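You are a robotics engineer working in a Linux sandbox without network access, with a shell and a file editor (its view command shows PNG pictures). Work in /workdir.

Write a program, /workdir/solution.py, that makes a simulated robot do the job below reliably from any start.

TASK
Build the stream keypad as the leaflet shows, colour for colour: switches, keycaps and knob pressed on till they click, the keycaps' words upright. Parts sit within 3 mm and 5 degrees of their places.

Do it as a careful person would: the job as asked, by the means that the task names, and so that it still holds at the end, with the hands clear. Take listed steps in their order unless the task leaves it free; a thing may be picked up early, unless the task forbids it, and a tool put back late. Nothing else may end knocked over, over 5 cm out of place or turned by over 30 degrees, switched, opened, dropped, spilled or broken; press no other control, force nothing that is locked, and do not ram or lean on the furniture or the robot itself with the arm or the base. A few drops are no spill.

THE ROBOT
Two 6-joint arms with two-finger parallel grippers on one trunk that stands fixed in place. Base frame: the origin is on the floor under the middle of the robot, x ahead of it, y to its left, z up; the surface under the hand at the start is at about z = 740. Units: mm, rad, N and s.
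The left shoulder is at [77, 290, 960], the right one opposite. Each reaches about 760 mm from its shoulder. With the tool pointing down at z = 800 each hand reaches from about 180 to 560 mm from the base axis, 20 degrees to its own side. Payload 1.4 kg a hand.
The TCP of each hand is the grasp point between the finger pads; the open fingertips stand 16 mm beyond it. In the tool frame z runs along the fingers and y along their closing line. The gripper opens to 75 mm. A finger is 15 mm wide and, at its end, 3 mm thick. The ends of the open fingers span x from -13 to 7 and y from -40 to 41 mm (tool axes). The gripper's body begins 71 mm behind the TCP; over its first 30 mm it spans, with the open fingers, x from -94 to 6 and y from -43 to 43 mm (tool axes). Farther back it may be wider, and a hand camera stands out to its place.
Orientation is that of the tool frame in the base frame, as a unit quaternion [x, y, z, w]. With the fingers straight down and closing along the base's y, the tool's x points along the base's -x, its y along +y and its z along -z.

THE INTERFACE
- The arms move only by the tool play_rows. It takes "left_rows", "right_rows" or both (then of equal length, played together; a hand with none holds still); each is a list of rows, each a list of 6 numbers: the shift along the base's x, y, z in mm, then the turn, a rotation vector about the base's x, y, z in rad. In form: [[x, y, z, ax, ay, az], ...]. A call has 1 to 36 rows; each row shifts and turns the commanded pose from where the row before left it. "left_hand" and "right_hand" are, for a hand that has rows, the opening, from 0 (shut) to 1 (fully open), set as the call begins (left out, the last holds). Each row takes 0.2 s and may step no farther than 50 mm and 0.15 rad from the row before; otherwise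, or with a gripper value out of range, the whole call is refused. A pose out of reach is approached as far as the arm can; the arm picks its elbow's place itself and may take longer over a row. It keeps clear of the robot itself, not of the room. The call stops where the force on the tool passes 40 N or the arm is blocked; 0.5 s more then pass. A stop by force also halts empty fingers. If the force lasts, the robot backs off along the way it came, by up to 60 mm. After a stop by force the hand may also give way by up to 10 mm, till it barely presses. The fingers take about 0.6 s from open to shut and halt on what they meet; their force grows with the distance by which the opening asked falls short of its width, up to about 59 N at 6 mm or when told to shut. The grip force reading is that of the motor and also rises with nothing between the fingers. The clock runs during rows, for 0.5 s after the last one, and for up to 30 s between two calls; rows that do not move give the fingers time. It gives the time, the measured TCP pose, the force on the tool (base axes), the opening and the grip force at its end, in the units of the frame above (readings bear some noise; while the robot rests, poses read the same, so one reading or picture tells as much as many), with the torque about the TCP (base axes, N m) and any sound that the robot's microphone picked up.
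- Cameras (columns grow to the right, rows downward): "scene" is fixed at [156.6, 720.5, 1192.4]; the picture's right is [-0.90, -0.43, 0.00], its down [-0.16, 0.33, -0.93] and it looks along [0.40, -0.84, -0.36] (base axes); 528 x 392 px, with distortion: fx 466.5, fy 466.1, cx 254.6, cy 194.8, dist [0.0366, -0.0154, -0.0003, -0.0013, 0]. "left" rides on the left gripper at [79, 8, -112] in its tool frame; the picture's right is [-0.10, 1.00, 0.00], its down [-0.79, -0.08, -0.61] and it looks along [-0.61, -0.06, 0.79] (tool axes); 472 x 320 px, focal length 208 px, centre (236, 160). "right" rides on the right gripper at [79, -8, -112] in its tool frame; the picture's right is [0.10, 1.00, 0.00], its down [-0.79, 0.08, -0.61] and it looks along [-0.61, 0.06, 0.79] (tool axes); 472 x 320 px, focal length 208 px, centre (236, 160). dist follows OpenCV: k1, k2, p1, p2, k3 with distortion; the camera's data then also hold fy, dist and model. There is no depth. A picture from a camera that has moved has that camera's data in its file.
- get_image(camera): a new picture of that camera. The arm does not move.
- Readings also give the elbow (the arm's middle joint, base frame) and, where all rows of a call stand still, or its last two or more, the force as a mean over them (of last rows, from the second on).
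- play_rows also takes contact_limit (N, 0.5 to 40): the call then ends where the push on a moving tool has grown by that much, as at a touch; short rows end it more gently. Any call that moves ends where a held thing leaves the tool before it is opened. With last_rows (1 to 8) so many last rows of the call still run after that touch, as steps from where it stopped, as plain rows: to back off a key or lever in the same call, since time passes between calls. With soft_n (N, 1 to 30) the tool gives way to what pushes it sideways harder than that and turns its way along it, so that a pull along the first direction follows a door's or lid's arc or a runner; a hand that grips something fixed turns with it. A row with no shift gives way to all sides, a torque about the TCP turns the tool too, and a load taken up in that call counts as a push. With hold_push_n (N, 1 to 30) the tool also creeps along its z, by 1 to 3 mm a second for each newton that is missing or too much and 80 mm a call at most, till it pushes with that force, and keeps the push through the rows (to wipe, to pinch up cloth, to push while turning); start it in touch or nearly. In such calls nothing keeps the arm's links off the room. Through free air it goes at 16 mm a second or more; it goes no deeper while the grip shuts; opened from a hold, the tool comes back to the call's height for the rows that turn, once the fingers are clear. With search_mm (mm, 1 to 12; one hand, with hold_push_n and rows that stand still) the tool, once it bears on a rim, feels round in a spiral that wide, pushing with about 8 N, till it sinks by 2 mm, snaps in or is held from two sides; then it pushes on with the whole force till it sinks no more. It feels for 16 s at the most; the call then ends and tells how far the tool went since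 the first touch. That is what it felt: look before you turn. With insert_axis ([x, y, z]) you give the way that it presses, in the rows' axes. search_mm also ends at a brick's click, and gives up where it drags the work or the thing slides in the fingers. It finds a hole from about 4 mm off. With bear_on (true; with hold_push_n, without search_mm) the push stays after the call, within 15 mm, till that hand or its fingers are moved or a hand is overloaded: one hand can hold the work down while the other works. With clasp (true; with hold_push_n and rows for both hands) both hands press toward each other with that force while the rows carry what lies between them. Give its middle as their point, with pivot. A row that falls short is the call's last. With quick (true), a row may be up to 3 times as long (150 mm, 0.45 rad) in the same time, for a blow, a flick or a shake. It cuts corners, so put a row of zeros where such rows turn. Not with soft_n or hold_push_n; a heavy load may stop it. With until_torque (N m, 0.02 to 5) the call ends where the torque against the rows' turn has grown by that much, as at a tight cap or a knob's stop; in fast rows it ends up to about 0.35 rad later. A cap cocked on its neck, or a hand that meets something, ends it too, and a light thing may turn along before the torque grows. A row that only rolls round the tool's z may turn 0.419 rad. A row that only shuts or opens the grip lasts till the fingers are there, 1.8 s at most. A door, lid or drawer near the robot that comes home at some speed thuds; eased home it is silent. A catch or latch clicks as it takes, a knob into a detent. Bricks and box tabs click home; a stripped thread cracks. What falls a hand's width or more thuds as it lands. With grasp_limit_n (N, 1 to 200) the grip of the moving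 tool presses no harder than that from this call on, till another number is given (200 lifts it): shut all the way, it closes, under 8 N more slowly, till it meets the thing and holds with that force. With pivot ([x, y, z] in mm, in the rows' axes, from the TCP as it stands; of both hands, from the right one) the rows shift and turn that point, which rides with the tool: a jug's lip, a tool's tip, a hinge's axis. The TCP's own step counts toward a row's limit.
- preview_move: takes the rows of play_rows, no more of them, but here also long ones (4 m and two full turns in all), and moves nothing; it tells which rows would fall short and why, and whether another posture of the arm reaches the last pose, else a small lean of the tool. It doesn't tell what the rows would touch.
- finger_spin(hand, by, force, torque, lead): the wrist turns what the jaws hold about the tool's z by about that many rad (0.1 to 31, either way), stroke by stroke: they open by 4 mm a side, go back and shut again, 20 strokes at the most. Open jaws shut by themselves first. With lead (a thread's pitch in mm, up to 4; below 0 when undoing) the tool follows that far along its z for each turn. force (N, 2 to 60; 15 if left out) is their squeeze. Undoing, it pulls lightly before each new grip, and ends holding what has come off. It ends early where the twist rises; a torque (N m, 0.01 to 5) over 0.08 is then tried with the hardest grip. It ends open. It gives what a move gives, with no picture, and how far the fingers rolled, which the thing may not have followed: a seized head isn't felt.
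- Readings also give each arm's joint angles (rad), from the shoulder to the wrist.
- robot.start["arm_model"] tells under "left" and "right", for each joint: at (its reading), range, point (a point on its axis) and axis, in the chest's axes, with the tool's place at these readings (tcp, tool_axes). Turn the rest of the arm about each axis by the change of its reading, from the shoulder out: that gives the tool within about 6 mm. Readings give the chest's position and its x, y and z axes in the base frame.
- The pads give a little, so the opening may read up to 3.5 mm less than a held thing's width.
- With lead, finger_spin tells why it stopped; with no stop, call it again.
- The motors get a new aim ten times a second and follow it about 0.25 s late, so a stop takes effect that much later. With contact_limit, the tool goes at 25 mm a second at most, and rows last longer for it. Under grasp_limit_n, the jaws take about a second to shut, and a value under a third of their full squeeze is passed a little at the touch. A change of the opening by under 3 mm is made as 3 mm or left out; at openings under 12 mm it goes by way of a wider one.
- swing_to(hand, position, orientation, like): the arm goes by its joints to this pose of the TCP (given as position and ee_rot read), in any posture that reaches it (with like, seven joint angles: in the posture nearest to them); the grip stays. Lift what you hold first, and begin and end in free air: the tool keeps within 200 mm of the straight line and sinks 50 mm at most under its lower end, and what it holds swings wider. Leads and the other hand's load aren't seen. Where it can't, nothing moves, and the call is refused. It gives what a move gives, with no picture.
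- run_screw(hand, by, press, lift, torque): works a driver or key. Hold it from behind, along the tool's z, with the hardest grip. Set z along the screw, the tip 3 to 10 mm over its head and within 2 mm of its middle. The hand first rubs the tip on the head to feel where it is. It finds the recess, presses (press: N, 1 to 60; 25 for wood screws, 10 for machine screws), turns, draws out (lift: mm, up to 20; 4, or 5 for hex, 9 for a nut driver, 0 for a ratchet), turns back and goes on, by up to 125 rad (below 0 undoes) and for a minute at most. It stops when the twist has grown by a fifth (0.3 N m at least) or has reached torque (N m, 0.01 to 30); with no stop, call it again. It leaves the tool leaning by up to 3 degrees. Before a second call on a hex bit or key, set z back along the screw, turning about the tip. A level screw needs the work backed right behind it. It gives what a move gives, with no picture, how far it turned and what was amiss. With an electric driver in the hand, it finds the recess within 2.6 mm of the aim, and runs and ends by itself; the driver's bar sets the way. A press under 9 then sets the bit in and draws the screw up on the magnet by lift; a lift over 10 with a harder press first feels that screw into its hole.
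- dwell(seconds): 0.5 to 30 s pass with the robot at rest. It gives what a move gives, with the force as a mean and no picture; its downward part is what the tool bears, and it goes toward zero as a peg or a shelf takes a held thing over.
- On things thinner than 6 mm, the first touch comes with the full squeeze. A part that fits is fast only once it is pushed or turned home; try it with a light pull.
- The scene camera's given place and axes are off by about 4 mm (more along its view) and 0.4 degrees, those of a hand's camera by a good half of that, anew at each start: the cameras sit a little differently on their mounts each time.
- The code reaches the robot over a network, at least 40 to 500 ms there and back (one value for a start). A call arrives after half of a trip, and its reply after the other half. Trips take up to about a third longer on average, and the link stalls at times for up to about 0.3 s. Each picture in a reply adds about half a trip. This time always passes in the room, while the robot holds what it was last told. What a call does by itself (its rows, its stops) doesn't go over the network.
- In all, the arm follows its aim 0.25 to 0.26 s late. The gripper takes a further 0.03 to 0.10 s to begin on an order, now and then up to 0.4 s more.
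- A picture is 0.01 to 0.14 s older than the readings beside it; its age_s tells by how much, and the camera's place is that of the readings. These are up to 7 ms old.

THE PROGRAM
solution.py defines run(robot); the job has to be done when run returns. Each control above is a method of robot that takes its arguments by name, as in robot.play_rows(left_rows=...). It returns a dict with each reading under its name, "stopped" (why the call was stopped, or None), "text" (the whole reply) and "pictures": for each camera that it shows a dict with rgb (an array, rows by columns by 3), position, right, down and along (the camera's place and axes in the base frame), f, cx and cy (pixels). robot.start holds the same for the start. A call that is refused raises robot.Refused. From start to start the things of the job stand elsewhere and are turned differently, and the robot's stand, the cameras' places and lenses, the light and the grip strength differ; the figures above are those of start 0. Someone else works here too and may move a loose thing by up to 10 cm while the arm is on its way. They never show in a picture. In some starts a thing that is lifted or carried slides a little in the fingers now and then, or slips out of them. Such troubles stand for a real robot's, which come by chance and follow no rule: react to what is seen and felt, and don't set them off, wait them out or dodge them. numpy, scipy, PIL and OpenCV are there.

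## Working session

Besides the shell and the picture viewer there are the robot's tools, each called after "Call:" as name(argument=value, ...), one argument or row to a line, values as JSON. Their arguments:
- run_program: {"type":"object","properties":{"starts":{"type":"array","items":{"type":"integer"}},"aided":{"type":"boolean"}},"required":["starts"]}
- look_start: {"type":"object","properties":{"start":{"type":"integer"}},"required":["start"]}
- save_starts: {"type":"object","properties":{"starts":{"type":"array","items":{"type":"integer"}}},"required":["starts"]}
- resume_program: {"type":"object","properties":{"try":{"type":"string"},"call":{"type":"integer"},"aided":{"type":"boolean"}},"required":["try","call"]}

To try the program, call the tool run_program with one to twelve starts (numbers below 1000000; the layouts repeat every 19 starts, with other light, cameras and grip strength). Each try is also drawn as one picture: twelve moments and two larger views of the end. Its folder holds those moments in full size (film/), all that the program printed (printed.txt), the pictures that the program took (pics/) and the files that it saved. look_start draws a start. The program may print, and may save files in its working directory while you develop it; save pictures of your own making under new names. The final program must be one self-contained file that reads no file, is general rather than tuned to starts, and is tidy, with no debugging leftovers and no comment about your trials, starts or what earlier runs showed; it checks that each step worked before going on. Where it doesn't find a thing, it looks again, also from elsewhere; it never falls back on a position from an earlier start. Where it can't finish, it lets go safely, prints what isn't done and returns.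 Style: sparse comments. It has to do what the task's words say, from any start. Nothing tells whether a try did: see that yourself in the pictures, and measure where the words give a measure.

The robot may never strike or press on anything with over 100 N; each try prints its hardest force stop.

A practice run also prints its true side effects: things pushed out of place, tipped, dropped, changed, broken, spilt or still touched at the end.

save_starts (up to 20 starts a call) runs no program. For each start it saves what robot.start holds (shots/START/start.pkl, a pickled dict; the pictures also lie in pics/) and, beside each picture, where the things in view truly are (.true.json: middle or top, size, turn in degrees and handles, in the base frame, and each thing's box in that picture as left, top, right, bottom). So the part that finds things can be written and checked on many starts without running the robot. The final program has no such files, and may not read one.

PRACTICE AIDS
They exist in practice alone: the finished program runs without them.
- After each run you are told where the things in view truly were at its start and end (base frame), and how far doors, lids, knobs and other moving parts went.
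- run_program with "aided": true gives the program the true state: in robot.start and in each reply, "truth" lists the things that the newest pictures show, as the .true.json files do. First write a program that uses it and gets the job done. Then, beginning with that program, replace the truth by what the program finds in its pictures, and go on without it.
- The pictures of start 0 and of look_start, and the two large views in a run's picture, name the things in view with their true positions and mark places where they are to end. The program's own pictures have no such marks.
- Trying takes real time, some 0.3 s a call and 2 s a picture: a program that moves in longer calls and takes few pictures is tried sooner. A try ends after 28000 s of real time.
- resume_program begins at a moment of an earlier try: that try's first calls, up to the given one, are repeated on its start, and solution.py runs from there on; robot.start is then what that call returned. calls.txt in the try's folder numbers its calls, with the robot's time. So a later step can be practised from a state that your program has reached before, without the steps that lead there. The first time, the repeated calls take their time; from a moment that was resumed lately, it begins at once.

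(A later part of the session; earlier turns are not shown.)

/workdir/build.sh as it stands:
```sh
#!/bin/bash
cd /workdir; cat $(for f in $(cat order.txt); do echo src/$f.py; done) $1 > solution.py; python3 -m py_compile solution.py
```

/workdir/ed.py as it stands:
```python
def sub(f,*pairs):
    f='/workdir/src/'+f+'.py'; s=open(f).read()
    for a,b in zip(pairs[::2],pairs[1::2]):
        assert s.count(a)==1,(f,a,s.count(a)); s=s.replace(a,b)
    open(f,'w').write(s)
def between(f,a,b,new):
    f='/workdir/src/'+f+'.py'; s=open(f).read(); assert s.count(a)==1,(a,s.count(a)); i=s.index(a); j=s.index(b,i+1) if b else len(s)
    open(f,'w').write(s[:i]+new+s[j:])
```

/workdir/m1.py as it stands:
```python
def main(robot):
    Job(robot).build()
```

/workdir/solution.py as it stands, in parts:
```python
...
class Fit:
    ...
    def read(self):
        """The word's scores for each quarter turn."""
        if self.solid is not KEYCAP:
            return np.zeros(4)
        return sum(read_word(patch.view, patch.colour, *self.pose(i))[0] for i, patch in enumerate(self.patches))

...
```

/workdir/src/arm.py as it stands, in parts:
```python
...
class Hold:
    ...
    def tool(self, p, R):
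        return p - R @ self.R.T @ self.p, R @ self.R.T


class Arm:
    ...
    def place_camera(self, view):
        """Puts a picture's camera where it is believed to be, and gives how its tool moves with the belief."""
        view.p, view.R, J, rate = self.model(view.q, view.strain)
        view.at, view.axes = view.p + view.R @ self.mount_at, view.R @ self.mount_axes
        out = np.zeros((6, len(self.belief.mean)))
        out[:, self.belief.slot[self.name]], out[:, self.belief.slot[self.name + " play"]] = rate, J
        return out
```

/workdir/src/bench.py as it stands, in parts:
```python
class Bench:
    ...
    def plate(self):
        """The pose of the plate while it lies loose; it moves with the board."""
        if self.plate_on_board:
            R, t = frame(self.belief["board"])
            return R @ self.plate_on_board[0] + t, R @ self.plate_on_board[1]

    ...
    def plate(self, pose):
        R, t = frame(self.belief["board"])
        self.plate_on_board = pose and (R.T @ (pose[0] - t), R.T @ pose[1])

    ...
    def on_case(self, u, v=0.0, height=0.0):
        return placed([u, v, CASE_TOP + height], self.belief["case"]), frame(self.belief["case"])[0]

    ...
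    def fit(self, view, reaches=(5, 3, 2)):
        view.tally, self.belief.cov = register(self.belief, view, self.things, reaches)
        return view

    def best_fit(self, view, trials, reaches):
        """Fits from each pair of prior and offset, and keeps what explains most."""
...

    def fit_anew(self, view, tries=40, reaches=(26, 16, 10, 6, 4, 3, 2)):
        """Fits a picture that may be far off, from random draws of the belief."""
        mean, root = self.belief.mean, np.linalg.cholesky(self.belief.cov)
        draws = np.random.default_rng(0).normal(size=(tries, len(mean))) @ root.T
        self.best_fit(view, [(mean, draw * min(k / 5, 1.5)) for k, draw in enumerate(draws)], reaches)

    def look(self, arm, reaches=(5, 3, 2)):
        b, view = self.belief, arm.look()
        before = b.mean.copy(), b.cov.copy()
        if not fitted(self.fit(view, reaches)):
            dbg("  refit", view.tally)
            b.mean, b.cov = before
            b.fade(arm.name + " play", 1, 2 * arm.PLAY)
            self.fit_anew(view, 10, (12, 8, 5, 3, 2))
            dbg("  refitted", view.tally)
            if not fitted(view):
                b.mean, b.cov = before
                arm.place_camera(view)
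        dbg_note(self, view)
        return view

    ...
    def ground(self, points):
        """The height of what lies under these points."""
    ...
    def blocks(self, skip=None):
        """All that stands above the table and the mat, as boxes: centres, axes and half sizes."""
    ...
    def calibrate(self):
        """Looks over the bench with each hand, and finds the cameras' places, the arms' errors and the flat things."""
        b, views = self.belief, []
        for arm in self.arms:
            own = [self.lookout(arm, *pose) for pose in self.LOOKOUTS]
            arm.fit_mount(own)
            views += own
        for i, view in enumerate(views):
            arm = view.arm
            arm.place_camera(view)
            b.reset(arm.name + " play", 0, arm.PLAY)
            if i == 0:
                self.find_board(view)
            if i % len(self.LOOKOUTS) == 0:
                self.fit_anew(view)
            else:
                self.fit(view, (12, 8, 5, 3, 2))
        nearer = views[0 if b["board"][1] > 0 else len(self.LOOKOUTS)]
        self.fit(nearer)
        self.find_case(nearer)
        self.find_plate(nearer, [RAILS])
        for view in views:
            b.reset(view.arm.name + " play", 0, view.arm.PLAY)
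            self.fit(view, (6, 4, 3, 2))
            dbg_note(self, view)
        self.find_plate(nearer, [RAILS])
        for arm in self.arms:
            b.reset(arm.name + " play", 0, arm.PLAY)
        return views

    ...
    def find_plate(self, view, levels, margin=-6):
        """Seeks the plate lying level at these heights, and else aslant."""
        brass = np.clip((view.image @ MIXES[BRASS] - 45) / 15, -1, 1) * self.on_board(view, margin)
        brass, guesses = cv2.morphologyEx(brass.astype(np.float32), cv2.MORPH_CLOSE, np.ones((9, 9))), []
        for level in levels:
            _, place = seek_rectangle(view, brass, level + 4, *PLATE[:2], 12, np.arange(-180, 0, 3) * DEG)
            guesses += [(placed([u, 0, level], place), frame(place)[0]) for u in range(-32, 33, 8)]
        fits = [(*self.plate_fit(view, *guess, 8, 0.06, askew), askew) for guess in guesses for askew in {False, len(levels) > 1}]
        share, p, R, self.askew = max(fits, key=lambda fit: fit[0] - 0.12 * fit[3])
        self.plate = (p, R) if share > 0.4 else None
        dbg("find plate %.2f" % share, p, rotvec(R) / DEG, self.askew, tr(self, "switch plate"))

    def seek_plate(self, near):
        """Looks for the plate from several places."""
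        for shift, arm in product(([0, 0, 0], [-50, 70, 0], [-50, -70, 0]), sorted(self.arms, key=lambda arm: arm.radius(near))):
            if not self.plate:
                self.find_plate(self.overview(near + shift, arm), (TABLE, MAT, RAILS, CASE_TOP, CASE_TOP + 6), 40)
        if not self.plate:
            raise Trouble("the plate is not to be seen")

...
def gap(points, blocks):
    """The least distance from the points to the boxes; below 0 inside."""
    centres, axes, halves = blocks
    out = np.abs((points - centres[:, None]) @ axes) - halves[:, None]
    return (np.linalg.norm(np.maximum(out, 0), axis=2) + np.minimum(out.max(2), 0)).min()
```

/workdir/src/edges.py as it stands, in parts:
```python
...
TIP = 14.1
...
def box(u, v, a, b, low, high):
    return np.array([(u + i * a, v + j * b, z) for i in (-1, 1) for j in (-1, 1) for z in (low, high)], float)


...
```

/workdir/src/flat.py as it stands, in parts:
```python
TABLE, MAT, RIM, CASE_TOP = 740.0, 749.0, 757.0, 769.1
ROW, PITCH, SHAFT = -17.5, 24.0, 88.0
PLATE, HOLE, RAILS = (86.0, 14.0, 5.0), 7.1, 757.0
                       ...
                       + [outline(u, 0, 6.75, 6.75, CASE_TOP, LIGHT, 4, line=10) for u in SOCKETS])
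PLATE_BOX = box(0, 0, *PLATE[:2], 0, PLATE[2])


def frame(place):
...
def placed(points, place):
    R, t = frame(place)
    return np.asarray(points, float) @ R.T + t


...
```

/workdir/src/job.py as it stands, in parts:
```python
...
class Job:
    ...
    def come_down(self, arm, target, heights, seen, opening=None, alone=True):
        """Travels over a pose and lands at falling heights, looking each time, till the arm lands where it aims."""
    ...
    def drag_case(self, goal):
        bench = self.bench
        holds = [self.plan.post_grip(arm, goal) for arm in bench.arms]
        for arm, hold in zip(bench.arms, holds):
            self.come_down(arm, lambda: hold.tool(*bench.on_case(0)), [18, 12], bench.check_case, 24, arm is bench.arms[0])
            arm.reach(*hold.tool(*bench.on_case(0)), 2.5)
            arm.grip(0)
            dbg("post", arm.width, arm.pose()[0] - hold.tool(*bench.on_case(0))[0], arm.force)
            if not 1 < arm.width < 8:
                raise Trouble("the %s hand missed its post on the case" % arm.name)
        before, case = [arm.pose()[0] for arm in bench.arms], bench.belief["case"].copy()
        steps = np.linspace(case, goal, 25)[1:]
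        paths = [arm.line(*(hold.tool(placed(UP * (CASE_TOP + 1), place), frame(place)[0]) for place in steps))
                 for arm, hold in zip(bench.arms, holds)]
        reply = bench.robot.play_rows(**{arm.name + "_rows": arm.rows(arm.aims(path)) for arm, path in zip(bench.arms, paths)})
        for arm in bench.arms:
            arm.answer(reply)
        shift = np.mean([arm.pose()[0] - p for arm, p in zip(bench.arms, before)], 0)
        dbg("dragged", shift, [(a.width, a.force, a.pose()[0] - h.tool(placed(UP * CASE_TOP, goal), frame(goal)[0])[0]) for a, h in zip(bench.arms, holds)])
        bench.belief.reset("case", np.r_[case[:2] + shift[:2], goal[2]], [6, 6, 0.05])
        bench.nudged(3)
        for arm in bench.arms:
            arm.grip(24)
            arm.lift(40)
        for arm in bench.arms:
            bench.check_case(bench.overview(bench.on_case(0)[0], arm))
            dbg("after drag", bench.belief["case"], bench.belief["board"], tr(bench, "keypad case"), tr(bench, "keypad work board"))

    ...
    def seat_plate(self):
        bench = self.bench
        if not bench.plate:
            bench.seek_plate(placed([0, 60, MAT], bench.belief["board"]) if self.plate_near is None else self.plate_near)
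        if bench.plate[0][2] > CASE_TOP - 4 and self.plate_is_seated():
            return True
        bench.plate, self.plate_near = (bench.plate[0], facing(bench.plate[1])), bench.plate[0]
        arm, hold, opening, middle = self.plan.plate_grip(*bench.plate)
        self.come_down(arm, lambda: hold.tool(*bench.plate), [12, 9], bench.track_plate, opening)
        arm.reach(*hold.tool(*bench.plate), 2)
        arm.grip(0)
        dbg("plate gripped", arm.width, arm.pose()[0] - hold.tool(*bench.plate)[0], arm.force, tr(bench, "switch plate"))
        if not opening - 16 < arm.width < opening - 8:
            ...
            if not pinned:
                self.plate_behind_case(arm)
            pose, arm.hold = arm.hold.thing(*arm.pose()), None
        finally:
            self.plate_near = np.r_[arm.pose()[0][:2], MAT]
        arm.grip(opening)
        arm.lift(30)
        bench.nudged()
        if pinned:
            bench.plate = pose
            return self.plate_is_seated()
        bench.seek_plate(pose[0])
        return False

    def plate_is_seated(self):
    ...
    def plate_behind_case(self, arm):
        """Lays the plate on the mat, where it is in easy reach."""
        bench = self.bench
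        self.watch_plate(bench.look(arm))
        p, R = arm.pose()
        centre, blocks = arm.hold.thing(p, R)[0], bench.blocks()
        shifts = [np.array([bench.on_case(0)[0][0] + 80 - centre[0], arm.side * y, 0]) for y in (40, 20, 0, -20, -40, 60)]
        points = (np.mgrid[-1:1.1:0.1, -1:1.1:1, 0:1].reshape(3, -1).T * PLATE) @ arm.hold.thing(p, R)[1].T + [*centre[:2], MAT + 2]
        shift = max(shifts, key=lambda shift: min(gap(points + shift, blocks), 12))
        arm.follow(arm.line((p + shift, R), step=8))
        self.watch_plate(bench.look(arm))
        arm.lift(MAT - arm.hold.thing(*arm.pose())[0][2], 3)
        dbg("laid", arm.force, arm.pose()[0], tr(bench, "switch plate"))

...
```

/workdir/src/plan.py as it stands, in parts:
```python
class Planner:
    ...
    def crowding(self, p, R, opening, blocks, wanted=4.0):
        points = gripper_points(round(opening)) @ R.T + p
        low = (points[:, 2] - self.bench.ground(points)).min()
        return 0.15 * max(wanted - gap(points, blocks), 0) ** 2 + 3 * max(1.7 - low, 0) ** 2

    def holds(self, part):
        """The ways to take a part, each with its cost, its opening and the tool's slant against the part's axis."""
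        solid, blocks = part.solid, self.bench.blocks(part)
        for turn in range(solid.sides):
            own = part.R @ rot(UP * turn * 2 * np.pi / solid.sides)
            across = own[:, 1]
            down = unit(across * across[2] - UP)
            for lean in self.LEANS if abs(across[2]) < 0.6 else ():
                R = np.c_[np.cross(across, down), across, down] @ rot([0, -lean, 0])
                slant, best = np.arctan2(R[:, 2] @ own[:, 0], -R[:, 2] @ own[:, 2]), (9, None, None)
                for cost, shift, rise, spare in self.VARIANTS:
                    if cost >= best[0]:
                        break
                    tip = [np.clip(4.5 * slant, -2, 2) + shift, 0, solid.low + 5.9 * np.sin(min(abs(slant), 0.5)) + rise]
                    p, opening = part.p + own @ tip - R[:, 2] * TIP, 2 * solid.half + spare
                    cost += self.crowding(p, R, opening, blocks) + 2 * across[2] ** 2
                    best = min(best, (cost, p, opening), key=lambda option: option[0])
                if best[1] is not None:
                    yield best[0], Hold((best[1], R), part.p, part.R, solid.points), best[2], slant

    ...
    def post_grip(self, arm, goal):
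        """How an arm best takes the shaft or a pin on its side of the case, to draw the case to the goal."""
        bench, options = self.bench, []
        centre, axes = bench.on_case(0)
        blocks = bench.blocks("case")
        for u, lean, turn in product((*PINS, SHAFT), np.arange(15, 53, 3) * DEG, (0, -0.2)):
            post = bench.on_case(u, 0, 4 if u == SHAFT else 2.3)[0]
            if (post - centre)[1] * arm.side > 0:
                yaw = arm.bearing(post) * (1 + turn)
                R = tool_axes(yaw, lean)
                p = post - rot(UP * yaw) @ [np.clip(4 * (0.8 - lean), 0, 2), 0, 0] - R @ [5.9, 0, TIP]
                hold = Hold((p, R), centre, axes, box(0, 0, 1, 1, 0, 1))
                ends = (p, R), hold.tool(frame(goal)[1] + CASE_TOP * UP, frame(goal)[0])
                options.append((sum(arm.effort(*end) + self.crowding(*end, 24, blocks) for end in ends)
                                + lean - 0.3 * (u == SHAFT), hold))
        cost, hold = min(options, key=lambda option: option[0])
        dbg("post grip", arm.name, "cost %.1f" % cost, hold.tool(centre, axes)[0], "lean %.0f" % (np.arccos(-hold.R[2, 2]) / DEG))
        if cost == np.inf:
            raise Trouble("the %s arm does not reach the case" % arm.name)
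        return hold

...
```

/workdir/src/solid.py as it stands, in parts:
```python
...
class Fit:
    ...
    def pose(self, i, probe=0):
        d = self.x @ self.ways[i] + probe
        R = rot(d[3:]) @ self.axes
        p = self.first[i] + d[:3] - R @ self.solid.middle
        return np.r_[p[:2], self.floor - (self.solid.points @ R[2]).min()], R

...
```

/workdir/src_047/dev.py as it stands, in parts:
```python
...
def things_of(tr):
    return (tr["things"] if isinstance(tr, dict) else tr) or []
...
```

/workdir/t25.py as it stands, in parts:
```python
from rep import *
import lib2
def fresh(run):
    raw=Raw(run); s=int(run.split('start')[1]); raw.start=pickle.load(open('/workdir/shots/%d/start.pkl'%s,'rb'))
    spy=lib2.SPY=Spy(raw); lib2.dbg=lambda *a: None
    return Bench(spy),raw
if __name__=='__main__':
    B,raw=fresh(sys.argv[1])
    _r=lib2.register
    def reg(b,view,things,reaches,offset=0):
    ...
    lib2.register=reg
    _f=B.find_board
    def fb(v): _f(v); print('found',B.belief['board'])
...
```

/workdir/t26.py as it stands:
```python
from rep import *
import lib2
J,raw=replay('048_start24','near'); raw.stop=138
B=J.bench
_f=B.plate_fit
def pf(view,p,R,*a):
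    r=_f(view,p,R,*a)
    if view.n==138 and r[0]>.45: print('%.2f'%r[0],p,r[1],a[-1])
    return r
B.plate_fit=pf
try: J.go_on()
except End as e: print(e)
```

View /workdir/v/a.png

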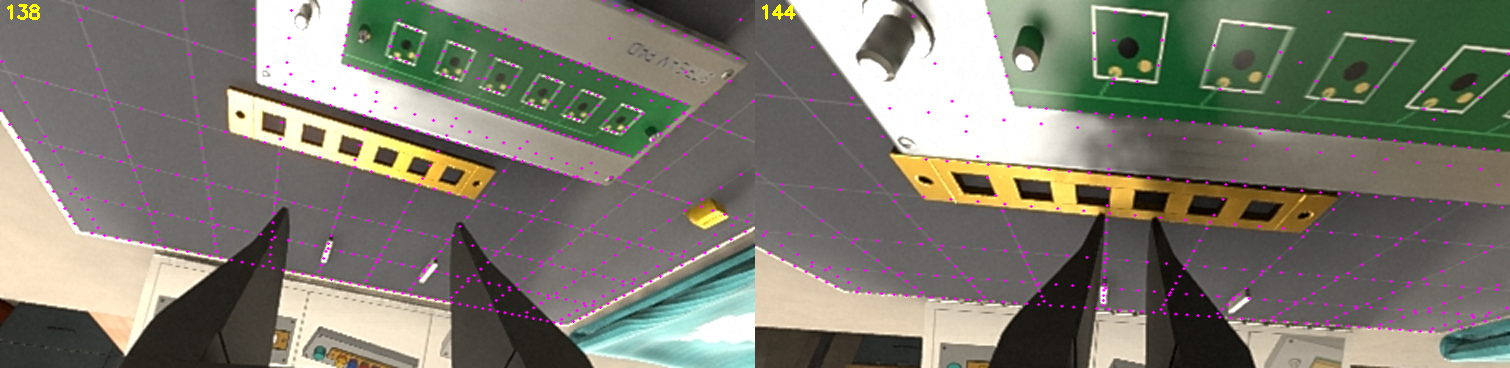

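```bash
cd /workdir && python3 t26.py | grep -v "^[0-9]* " | head -32 | cut -c1-150
```

```text
0.46 [560. -32. 740.] [562.9 -28.2 738.1] True
0.55 [560. -40. 740.] [561.6 -41.5 740. ] False
0.64 [560. -40. 740.] [558.4 -43.3 744. ] True
0.56 [560. -48. 740.] [561.6 -47.1 740. ] False
0.54 [560. -48. 740.] [560.8 -47.2 741.1] True
0.47 [560. -56. 740.] [562.1 -58.9 740. ] False
0.55 [560. -56. 740.] [560.9 -58.2 741.1] True
0.67 [560. -64. 740.] [562.  -66.2 740. ] False
0.74 [560. -64. 740.] [559.  -67.4 743.8] True
0.64 [560. -72. 740.] [562.  -73.6 740. ] False
0.65 [560. -72. 740.] [561.1 -72.7 741.2] True
0.47 [560. -80. 740.] [562.4 -85.1 740. ] False
0.52 [560. -80. 740.] [561.4 -75.6 740.9] True
0.59 [560. -88. 740.] [562.1 -91.2 740. ] False
0.57 [560. -88. 740.] [560.3 -91.3 742.6] True
0.54 [560. -96. 740.] [562.2 -98.3 740. ] False
0.56 [560. -96. 740.] [562.  -97.1 740.4] True
0.45 [554. -36. 749.] [553.  -37.5 750.8] True
0.60 [554. -44. 749.] [554.5 -45.1 749. ] False
0.65 [554. -44. 749.] [556.1 -44.2 747. ] True
0.54 [554. -52. 749.] [554.7 -51.3 749. ] False
0.53 [554. -52. 749.] [554.7 -51.3 749. ] True
0.53 [554. -60. 749.] [554.8 -60.3 749. ] False
0.52 [554. -60. 749.] [554.8 -60.3 749.1] True
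0.67 [554. -68. 749.] [555.  -69.3 749. ] False
0.74 [554. -68. 749.] [553.5 -69.5 750.9] True
0.64 [554. -76. 749.] [555.  -70.8 749. ] False
0.70 [554. -76. 749.] [553.5 -69.7 750.9] True
0.47 [554. -84. 749.] [555.2 -84.3 749. ] False
0.52 [554. -84. 749.] [553.8 -84.3 750.8] True
0.53 [554. -92. 749.] [555.3 -92.5 749. ] False
0.54 [554. -92. 749.] [556.4 -92.1 747.6] True
```

```bash
cd /workdir && cp -r src src_048 && cat > e1.py <<'E'
from ed import *
sub('plan','''                    p, opening = part.p + own @ tip - R[:, 2] * TIP, 2 * solid.half + spare
                    cost += self.crowding(p, R, opening, blocks) + 2 * across[2] ** 2
''','''                    p, opening = part.p + own @ tip - R[:, 2] * TIP, 2 * solid.half + spare
                    # A fingertip's lowest corner squeezes the part out if it bears near the edge of its side.
                    corner = abs(tip[0] - 5.9 * np.cos(slant) * np.clip(slant / 0.15, -1, 1))
                    cost += self.crowding(p, R, opening, blocks) + 2 * across[2] ** 2 + 4 * max(corner + 2.3 - solid.half, 0) ** 2
''',
'post = bench.on_case(u, 0, 4 if u == SHAFT else 2.3)[0]','post = bench.on_case(u, 0, 5.5 if u == SHAFT else 2.3)[0]')
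sub('job','''            self.come_down(arm, lambda: hold.tool(*bench.on_case(0)), [18, 12], bench.check_case, 24, arm is bench.arms[0])
''','''            first = arm is bench.arms[0]
            self.come_down(arm, lambda: hold.tool(*bench.on_case(0)), [18, 12], bench.check_case if first else bool, 24, first)
''','if not 1 < arm.width < 8:','if not 1 < arm.width < 13:',
'''        if not bench.plate:
            bench.seek_plate(placed([0, 60, MAT], bench.belief["board"]) if self.plate_near is None else self.plate_near)
''','''        if self.plate_near is not None or not bench.plate:
            bench.seek_plate(placed([0, 60, MAT], bench.belief["board"]) if self.plate_near is None else self.plate_near)
''','''        if pinned:
            bench.plate = pose
            return self.plate_is_seated()
        bench.seek_plate(pose[0])
        return False
''','''        bench.plate, self.plate_near = pose, pose[0]
        return pinned and self.plate_is_seated()
''')
sub('bench','''        share, p, R, self.askew = max(fits, key=lambda fit: fit[0] - 0.12 * fit[3])
''','''        blocks = self.blocks("plate")

        def merit(fit):
            under = PLATE_UNDERSIDE @ fit[2].T + fit[1]
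            afloat = min(gap(under, blocks), (under[:, 2] - self.ground(under)).min())
            return fit[0] - 0.12 * fit[3] - 0.04 * max(abs(afloat) - 3, 0)

        share, p, R, self.askew = max(fits, key=merit)
''','''        """Looks for the plate from several places."""
''','''        """Looks for the plate from several places."""
        self.plate = None
''','''            if i % len(self.LOOKOUTS) == 0:
                self.fit_anew(view)
''','''            if i % len(self.LOOKOUTS) == 0:
                self.fit_first(view)
''','''    def look(self, arm, reaches=(5, 3, 2)):
''','''    def fit_first(self, view):
        """Fits an arm's first picture, and then slides the board along each axis, as its lines are much alike."""
        b = self.belief
        prior, cov = b.mean, b.cov
        self.fit_anew(view, 40, (26, 16, 10, 6, 4, 3, 2))
        rate = view.arm.place_camera(view)
        rate[:2, b.slot["board"]] -= np.eye(3)[:2]
        ways = np.linalg.solve(rate @ cov @ rate.T, rate @ cov)
        for way in ways[[0, 1, 0]]:
            b.cov = cov
            self.best_fit(view, [(prior, b.mean - prior + way * shift) for shift in range(-56, 57, 8)], (6, 4, 3, 2))

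    def look(self, arm, reaches=(5, 3, 2)):
''','def fit_anew(self, view, tries=40, reaches=(26, 16, 10, 6, 4, 3, 2)):','def fit_anew(self, view, tries, reaches):')
sub('flat','''PLATE_BOX = box(0, 0, *PLATE[:2], 0, PLATE[2])
''','''PLATE_BOX = box(0, 0, *PLATE[:2], 0, PLATE[2])
PLATE_UNDERSIDE = np.mgrid[-1:1:44j, -1:1:7j, 0:1].reshape(3, -1).T * PLATE
''')
sub('job','''        points = (np.mgrid[-1:1.1:0.1, -1:1.1:1, 0:1].reshape(3, -1).T * PLATE) @ arm.hold''','''        points = PLATE_UNDERSIDE @ arm.hold''')
E
python3 e1.py && cat > t27.py <<'E'
from t25 import *
import glob
for run in sys.argv[1:]:
  for seed in (0,1):
    try:
        B,raw=fresh(run)
    except Exception as e: print(run,'skip',repr(e)[:50]); break
    _rng=np.random.default_rng; np.random.default_rng=lambda s: _rng(seed)
    t=time.time()
    try:
        V=B.calibrate()
        T={t['name']:t for t in things_of(V[0].truth)}
        print(run,seed,'%.0fs'%(time.time()-t),' '.join('%.2f'%(sum(g for s,g in v.tally.values())/max(sum(s for s,g in v.tally.values()),1)) for v in V if sum(s for s,g in v.tally.values())>100),B.belief['board'][:2]-T['keypad work board']['centre'][:2],B.belief['case'][:2]-T['keypad case']['centre'][:2],B.plate and B.plate[0]-T['switch plate']['centre'],flush=True)
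    except BaseException as e: print(run,'err',repr(e)[:80])
    np.random.default_rng=_rng
E
cat par.sh; ls runs | grep -v "^0[0-2]" | tr '\n' ' '
```

```text
python3 $1 $2 0 > /tmp/a.txt 2>&1 & python3 $1 $3 1 > /tmp/b.txt 2>&1; wait; cat /tmp/a.txt /tmp/b.txt
python3 -c "
from lib2 import *
I=pickle.load(open('/tmp/ims0.pkl','rb'))+pickle.load(open('/tmp/ims1.pkl','rb')); tile(I[:60],'v/a.png',10,150)"
030_start4 031_start4 032_start4 033_start4 034_start4 035_start4 036_start0 037_start4 038_start4 039_start12 039_start4 040_start0 040_start1 040_start10 040_start11 040_start12 040_start2 040_start3 040_start5 040_start6 040_start7 040_start8 040_start9 041_start13 041_start14 041_start15 041_start16 041_start17 041_start18 041_start23 041_start25 041_start31 042_start0 042_start12 042_start2 042_start4 043_start0 043_start2 044_start0 044_start2 045_start0 045_start12 046_start0 046_start12 047_start0 047_start11 047_start12 047_start2 048_start11 048_start20 048_start22 048_start24 048_start26 048_start29 
```

Call:
save_starts(
  starts=[23,25,31],
)

```text
shots/23: start.pkl, pics/000_scene.true.json, pics/000_right.true.json, pics/000_left.true.json
shots/25: start.pkl, pics/000_scene.true.json, pics/000_right.true.json, pics/000_left.true.json
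shots/31: start.pkl, pics/000_scene.true.json, pics/000_right.true.json, pics/000_left.true.json
```

```bash
cd /workdir && (python3 t27.py 048_start29 048_start20 048_start22 048_start24 048_start26 048_start11 040_start{0,1,2,3,5,6,7} > /tmp/a.txt 2>&1 & python3 t27.py 040_start{8,9,10,12} 041_start{13,14,15,16,17,18,23,25,31} 042_start4 > /tmp/b.txt 2>&1; wait); cat /tmp/a.txt /tmp/b.txt
```

```text
048_start29 0 11s 0.97 0.97 0.94 0.96 0.95 0.92 0.89 0.96 0.92 [1.7 8.9] [1.9 8.8] [ 3.2 10.6 -2. ]
048_start29 1 11s 0.97 0.97 0.94 0.96 0.95 0.92 0.89 0.96 0.92 [1.7 8.9] [1.9 8.8] [ 3.2 10.6 -2. ]
048_start20 0 10s 0.96 0.94 0.91 0.95 0.96 0.92 [-3.2  6.1] [-2.8  5.9] [-1.3  7.9 -2. ]
048_start20 1 10s 0.96 0.94 0.91 0.95 0.96 0.92 [-3.2  6.1] [-2.8  5.9] [-1.3  7.9 -2. ]
048_start22 0 10s 0.97 0.94 0.95 0.93 0.95 0.96 0.96 0.93 [0.6 3.9] [0.9 3.6] [ 2.2  5.4 -2. ]
048_start22 1 10s 0.97 0.94 0.95 0.93 0.95 0.96 0.96 0.93 [0.6 3.9] [0.9 3.6] [ 2.2  5.4 -2. ]
048_start24 0 11s 0.97 0.95 0.97 0.92 0.96 0.96 0.97 0.92 [-4.5 -9.7] [ -4.1 -10. ] [ -2.5 -10.5  -2. ]
048_start24 1 10s 0.97 0.95 0.97 0.92 0.96 0.96 0.97 0.92 [-4.5 -9.7] [ -4.1 -10. ] [ -2.5 -10.5  -2. ]
048_start26 0 10s 0.96 0.96 0.92 0.91 0.91 0.88 [ 6.2 -8.3] [ 6.6 -8.6] [ 7.7 -9.  -2. ]
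048_start26 1 10s 0.96 0.96 0.92 0.91 0.91 0.88 [ 6.2 -8.3] [ 6.6 -8.6] [ 7.7 -9.  -2. ]
048_start11 0 11s 0.89 0.90 0.81 0.96 0.95 0.89 [ -3.9 -14.6] [ -4.7 -14.3] [ -1.5 -18.7  -2. ]
048_start11 1 10s 0.89 0.90 0.81 0.96 0.95 0.89 [ -3.9 -14.6] [ -4.7 -14.3] [ -1.5 -18.7  -2. ]
040_start0 err End(7, 'get_image')
040_start0 err End(7, 'get_image')
040_start1 0 9s 0.93 0.97 0.95 0.94 0.94 0.89 [-10.6   8.5] [-10.5   8.4] [-9.7  9.6 -2. ]
040_start1 1 11s 0.93 0.97 0.95 0.94 0.94 0.89 [-10.6   8.5] [-10.5   8.4] [-9.7  9.6 -2. ]
040_start2 0 10s 0.95 0.98 0.94 0.94 0.95 0.90 [ 0.  -1.7] [ 0.3 -2.1] [ 2.1 -1.8 -2. ]
040_start2 1 10s 0.95 0.98 0.94 0.94 0.95 0.90 [ 0.  -1.7] [ 0.3 -2.1] [ 2.1 -1.8 -2. ]
040_start3 0 11s 0.88 0.94 0.90 0.90 0.92 0.94 0.95 0.92 [0.4 2.8] [0.8 2.5] [ 3.3  2.7 -2. ]
040_start3 1 11s 0.88 0.94 0.90 0.90 0.92 0.94 0.95 0.92 [0.4 2.8] [0.8 2.5] [ 3.3  2.7 -2. ]
040_start5 err End(7, 'get_image')
040_start5 err End(7, 'get_image')
040_start6 err End(7, 'get_image')
040_start6 err End(7, 'get_image')
040_start7 err End(7, 'get_image')
040_start7 err End(7, 'get_image')
040_start8 err End(7, 'get_image')
040_start8 err End(7, 'get_image')
040_start9 0 11s 0.94 0.92 0.97 0.90 0.95 0.94 0.96 0.91 [ -3.8 -14.7] [ -3.6 -15. ] [ -2.  -16.1  -2. ]
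040_start9 1 10s 0.94 0.92 0.97 0.90 0.95 0.94 0.96 0.91 [ -3.8 -14.7] [ -3.6 -15. ] [ -2.  -16.1  -2. ]
040_start10 err End(18, 'get_image')
040_start10 err End(18, 'get_image')
040_start12 0 10s 0.93 0.96 0.93 0.94 0.95 0.89 [-9.   4.3] [-8.9  4.1] [-8.2  5.3 -2. ]
040_start12 1 10s 0.93 0.96 0.93 0.94 0.95 0.89 [-9.   4.3] [-8.9  4.1] [-8.2  5.3 -2. ]
041_start13 err End(7, 'get_image')
041_start13 err End(7, 'get_image')
041_start14 err End(18, 'get_image')
041_start14 err End(18, 'get_image')
041_start15 0 10s 0.97 0.95 0.99 0.95 0.95 0.98 0.95 [-18.3   8.8] [-18.    8.6] [-15.6   9.9  -2. ]
041_start15 1 10s 0.97 0.95 0.99 0.95 0.95 0.98 0.95 [-18.3   8.8] [-18.    8.6] [-15.6   9.9  -2. ]
041_start16 err End(7, 'get_image')
041_start16 err End(7, 'get_image')
041_start17 err End(7, 'get_image')
041_start17 err End(7, 'get_image')
041_start18 err End(7, 'get_image')
041_start18 err End(7, 'get_image')
041_start23 0 10s 0.97 0.99 0.98 0.91 0.98 0.97 0.98 0.96 [ 3.1 -4.4] [ 3.2 -4.6] [ 4.7 -5.5 -2. ]
041_start23 1 10s 0.97 0.99 0.98 0.91 0.98 0.97 0.98 0.96 [ 3.1 -4.4] [ 3.2 -4.6] [ 4.7 -5.5 -2. ]
041_start25 0 10s 0.93 0.97 0.92 0.94 0.91 0.92 [ -8.7 -10.7] [ -8.4 -11. ] [ -7.1 -11.6  -2. ]
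041_start25 1 10s 0.93 0.97 0.92 0.94 0.91 0.92 [ -8.7 -10.7] [ -8.4 -11. ] [ -7.1 -11.6  -2. ]
041_start31 0 10s 0.96 0.95 0.92 0.96 0.97 0.92 [-9.6  6. ] [-9.4  5.8] [-8.5  7.3 -2. ]
041_start31 1 10s 0.96 0.95 0.92 0.96 0.96 0.92 [-9.6  5.2] [-9.4  4.9] [-8.5  6.1 -2. ]
042_start4 0 11s 0.97 0.97 0.96 0.89 0.97 0.96 0.98 0.91 [ 2.5 -4.6] [ 2.7 -4.9] [ 5.1 -6.9 -2. ]
042_start4 1 10s 0.97 0.97 0.96 0.89 0.97 0.96 0.98 0.91 [ 2.5 -4.6] [ 2.7 -4.9] [ 5.1 -6.9 -2. ]
```

```bash
cd /workdir && ./build.sh m1.py && python3 -c "
import ast;ast.parse(open('solution.py').read())" && python3 rep.py 048_start24 near 140 2>&1 | tail -4 | cut -c1-200; python3 rep.py 048_start20 redkeycap 680 2>&1 | tail -3 | cut -c1-200;  python3 rep.py 048_start20 orangeswitch 476 2>&1 | tail -3 | cut -c1-200
```

```text
133 laid [-2.4 -1.9  2.8] [ 548.9 -144.6  765.4] [([560.0, -63.0, 753.0], -89.0, 1)]
138 find plate 0.67 [555.  -69.3 749. ] [ -0.  -0. -89.] False [([560.0, -63.0, 751.0], -89.0, 0)]
138 plate grip right cost 0.5 True lean 26
end (140, 'play_rows')
679   lost blue [434. 312. 740.]
679 plan blue keycap cost 6.5 left via rest opening 27.5 hold [ 3.3 -0.  19.2] tool z [ 0.5 -0.  -0.8] yaw -2
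end (681, 'get_image')
475   lost teal [383.  45. 740.]
475 plan white keycap cost 6.5 left via rest opening 27.5 hold [ 2.4  0.  20. ] tool z [ 0.6 -0.2 -0.8] yaw -22
end (477, 'get_image')
```

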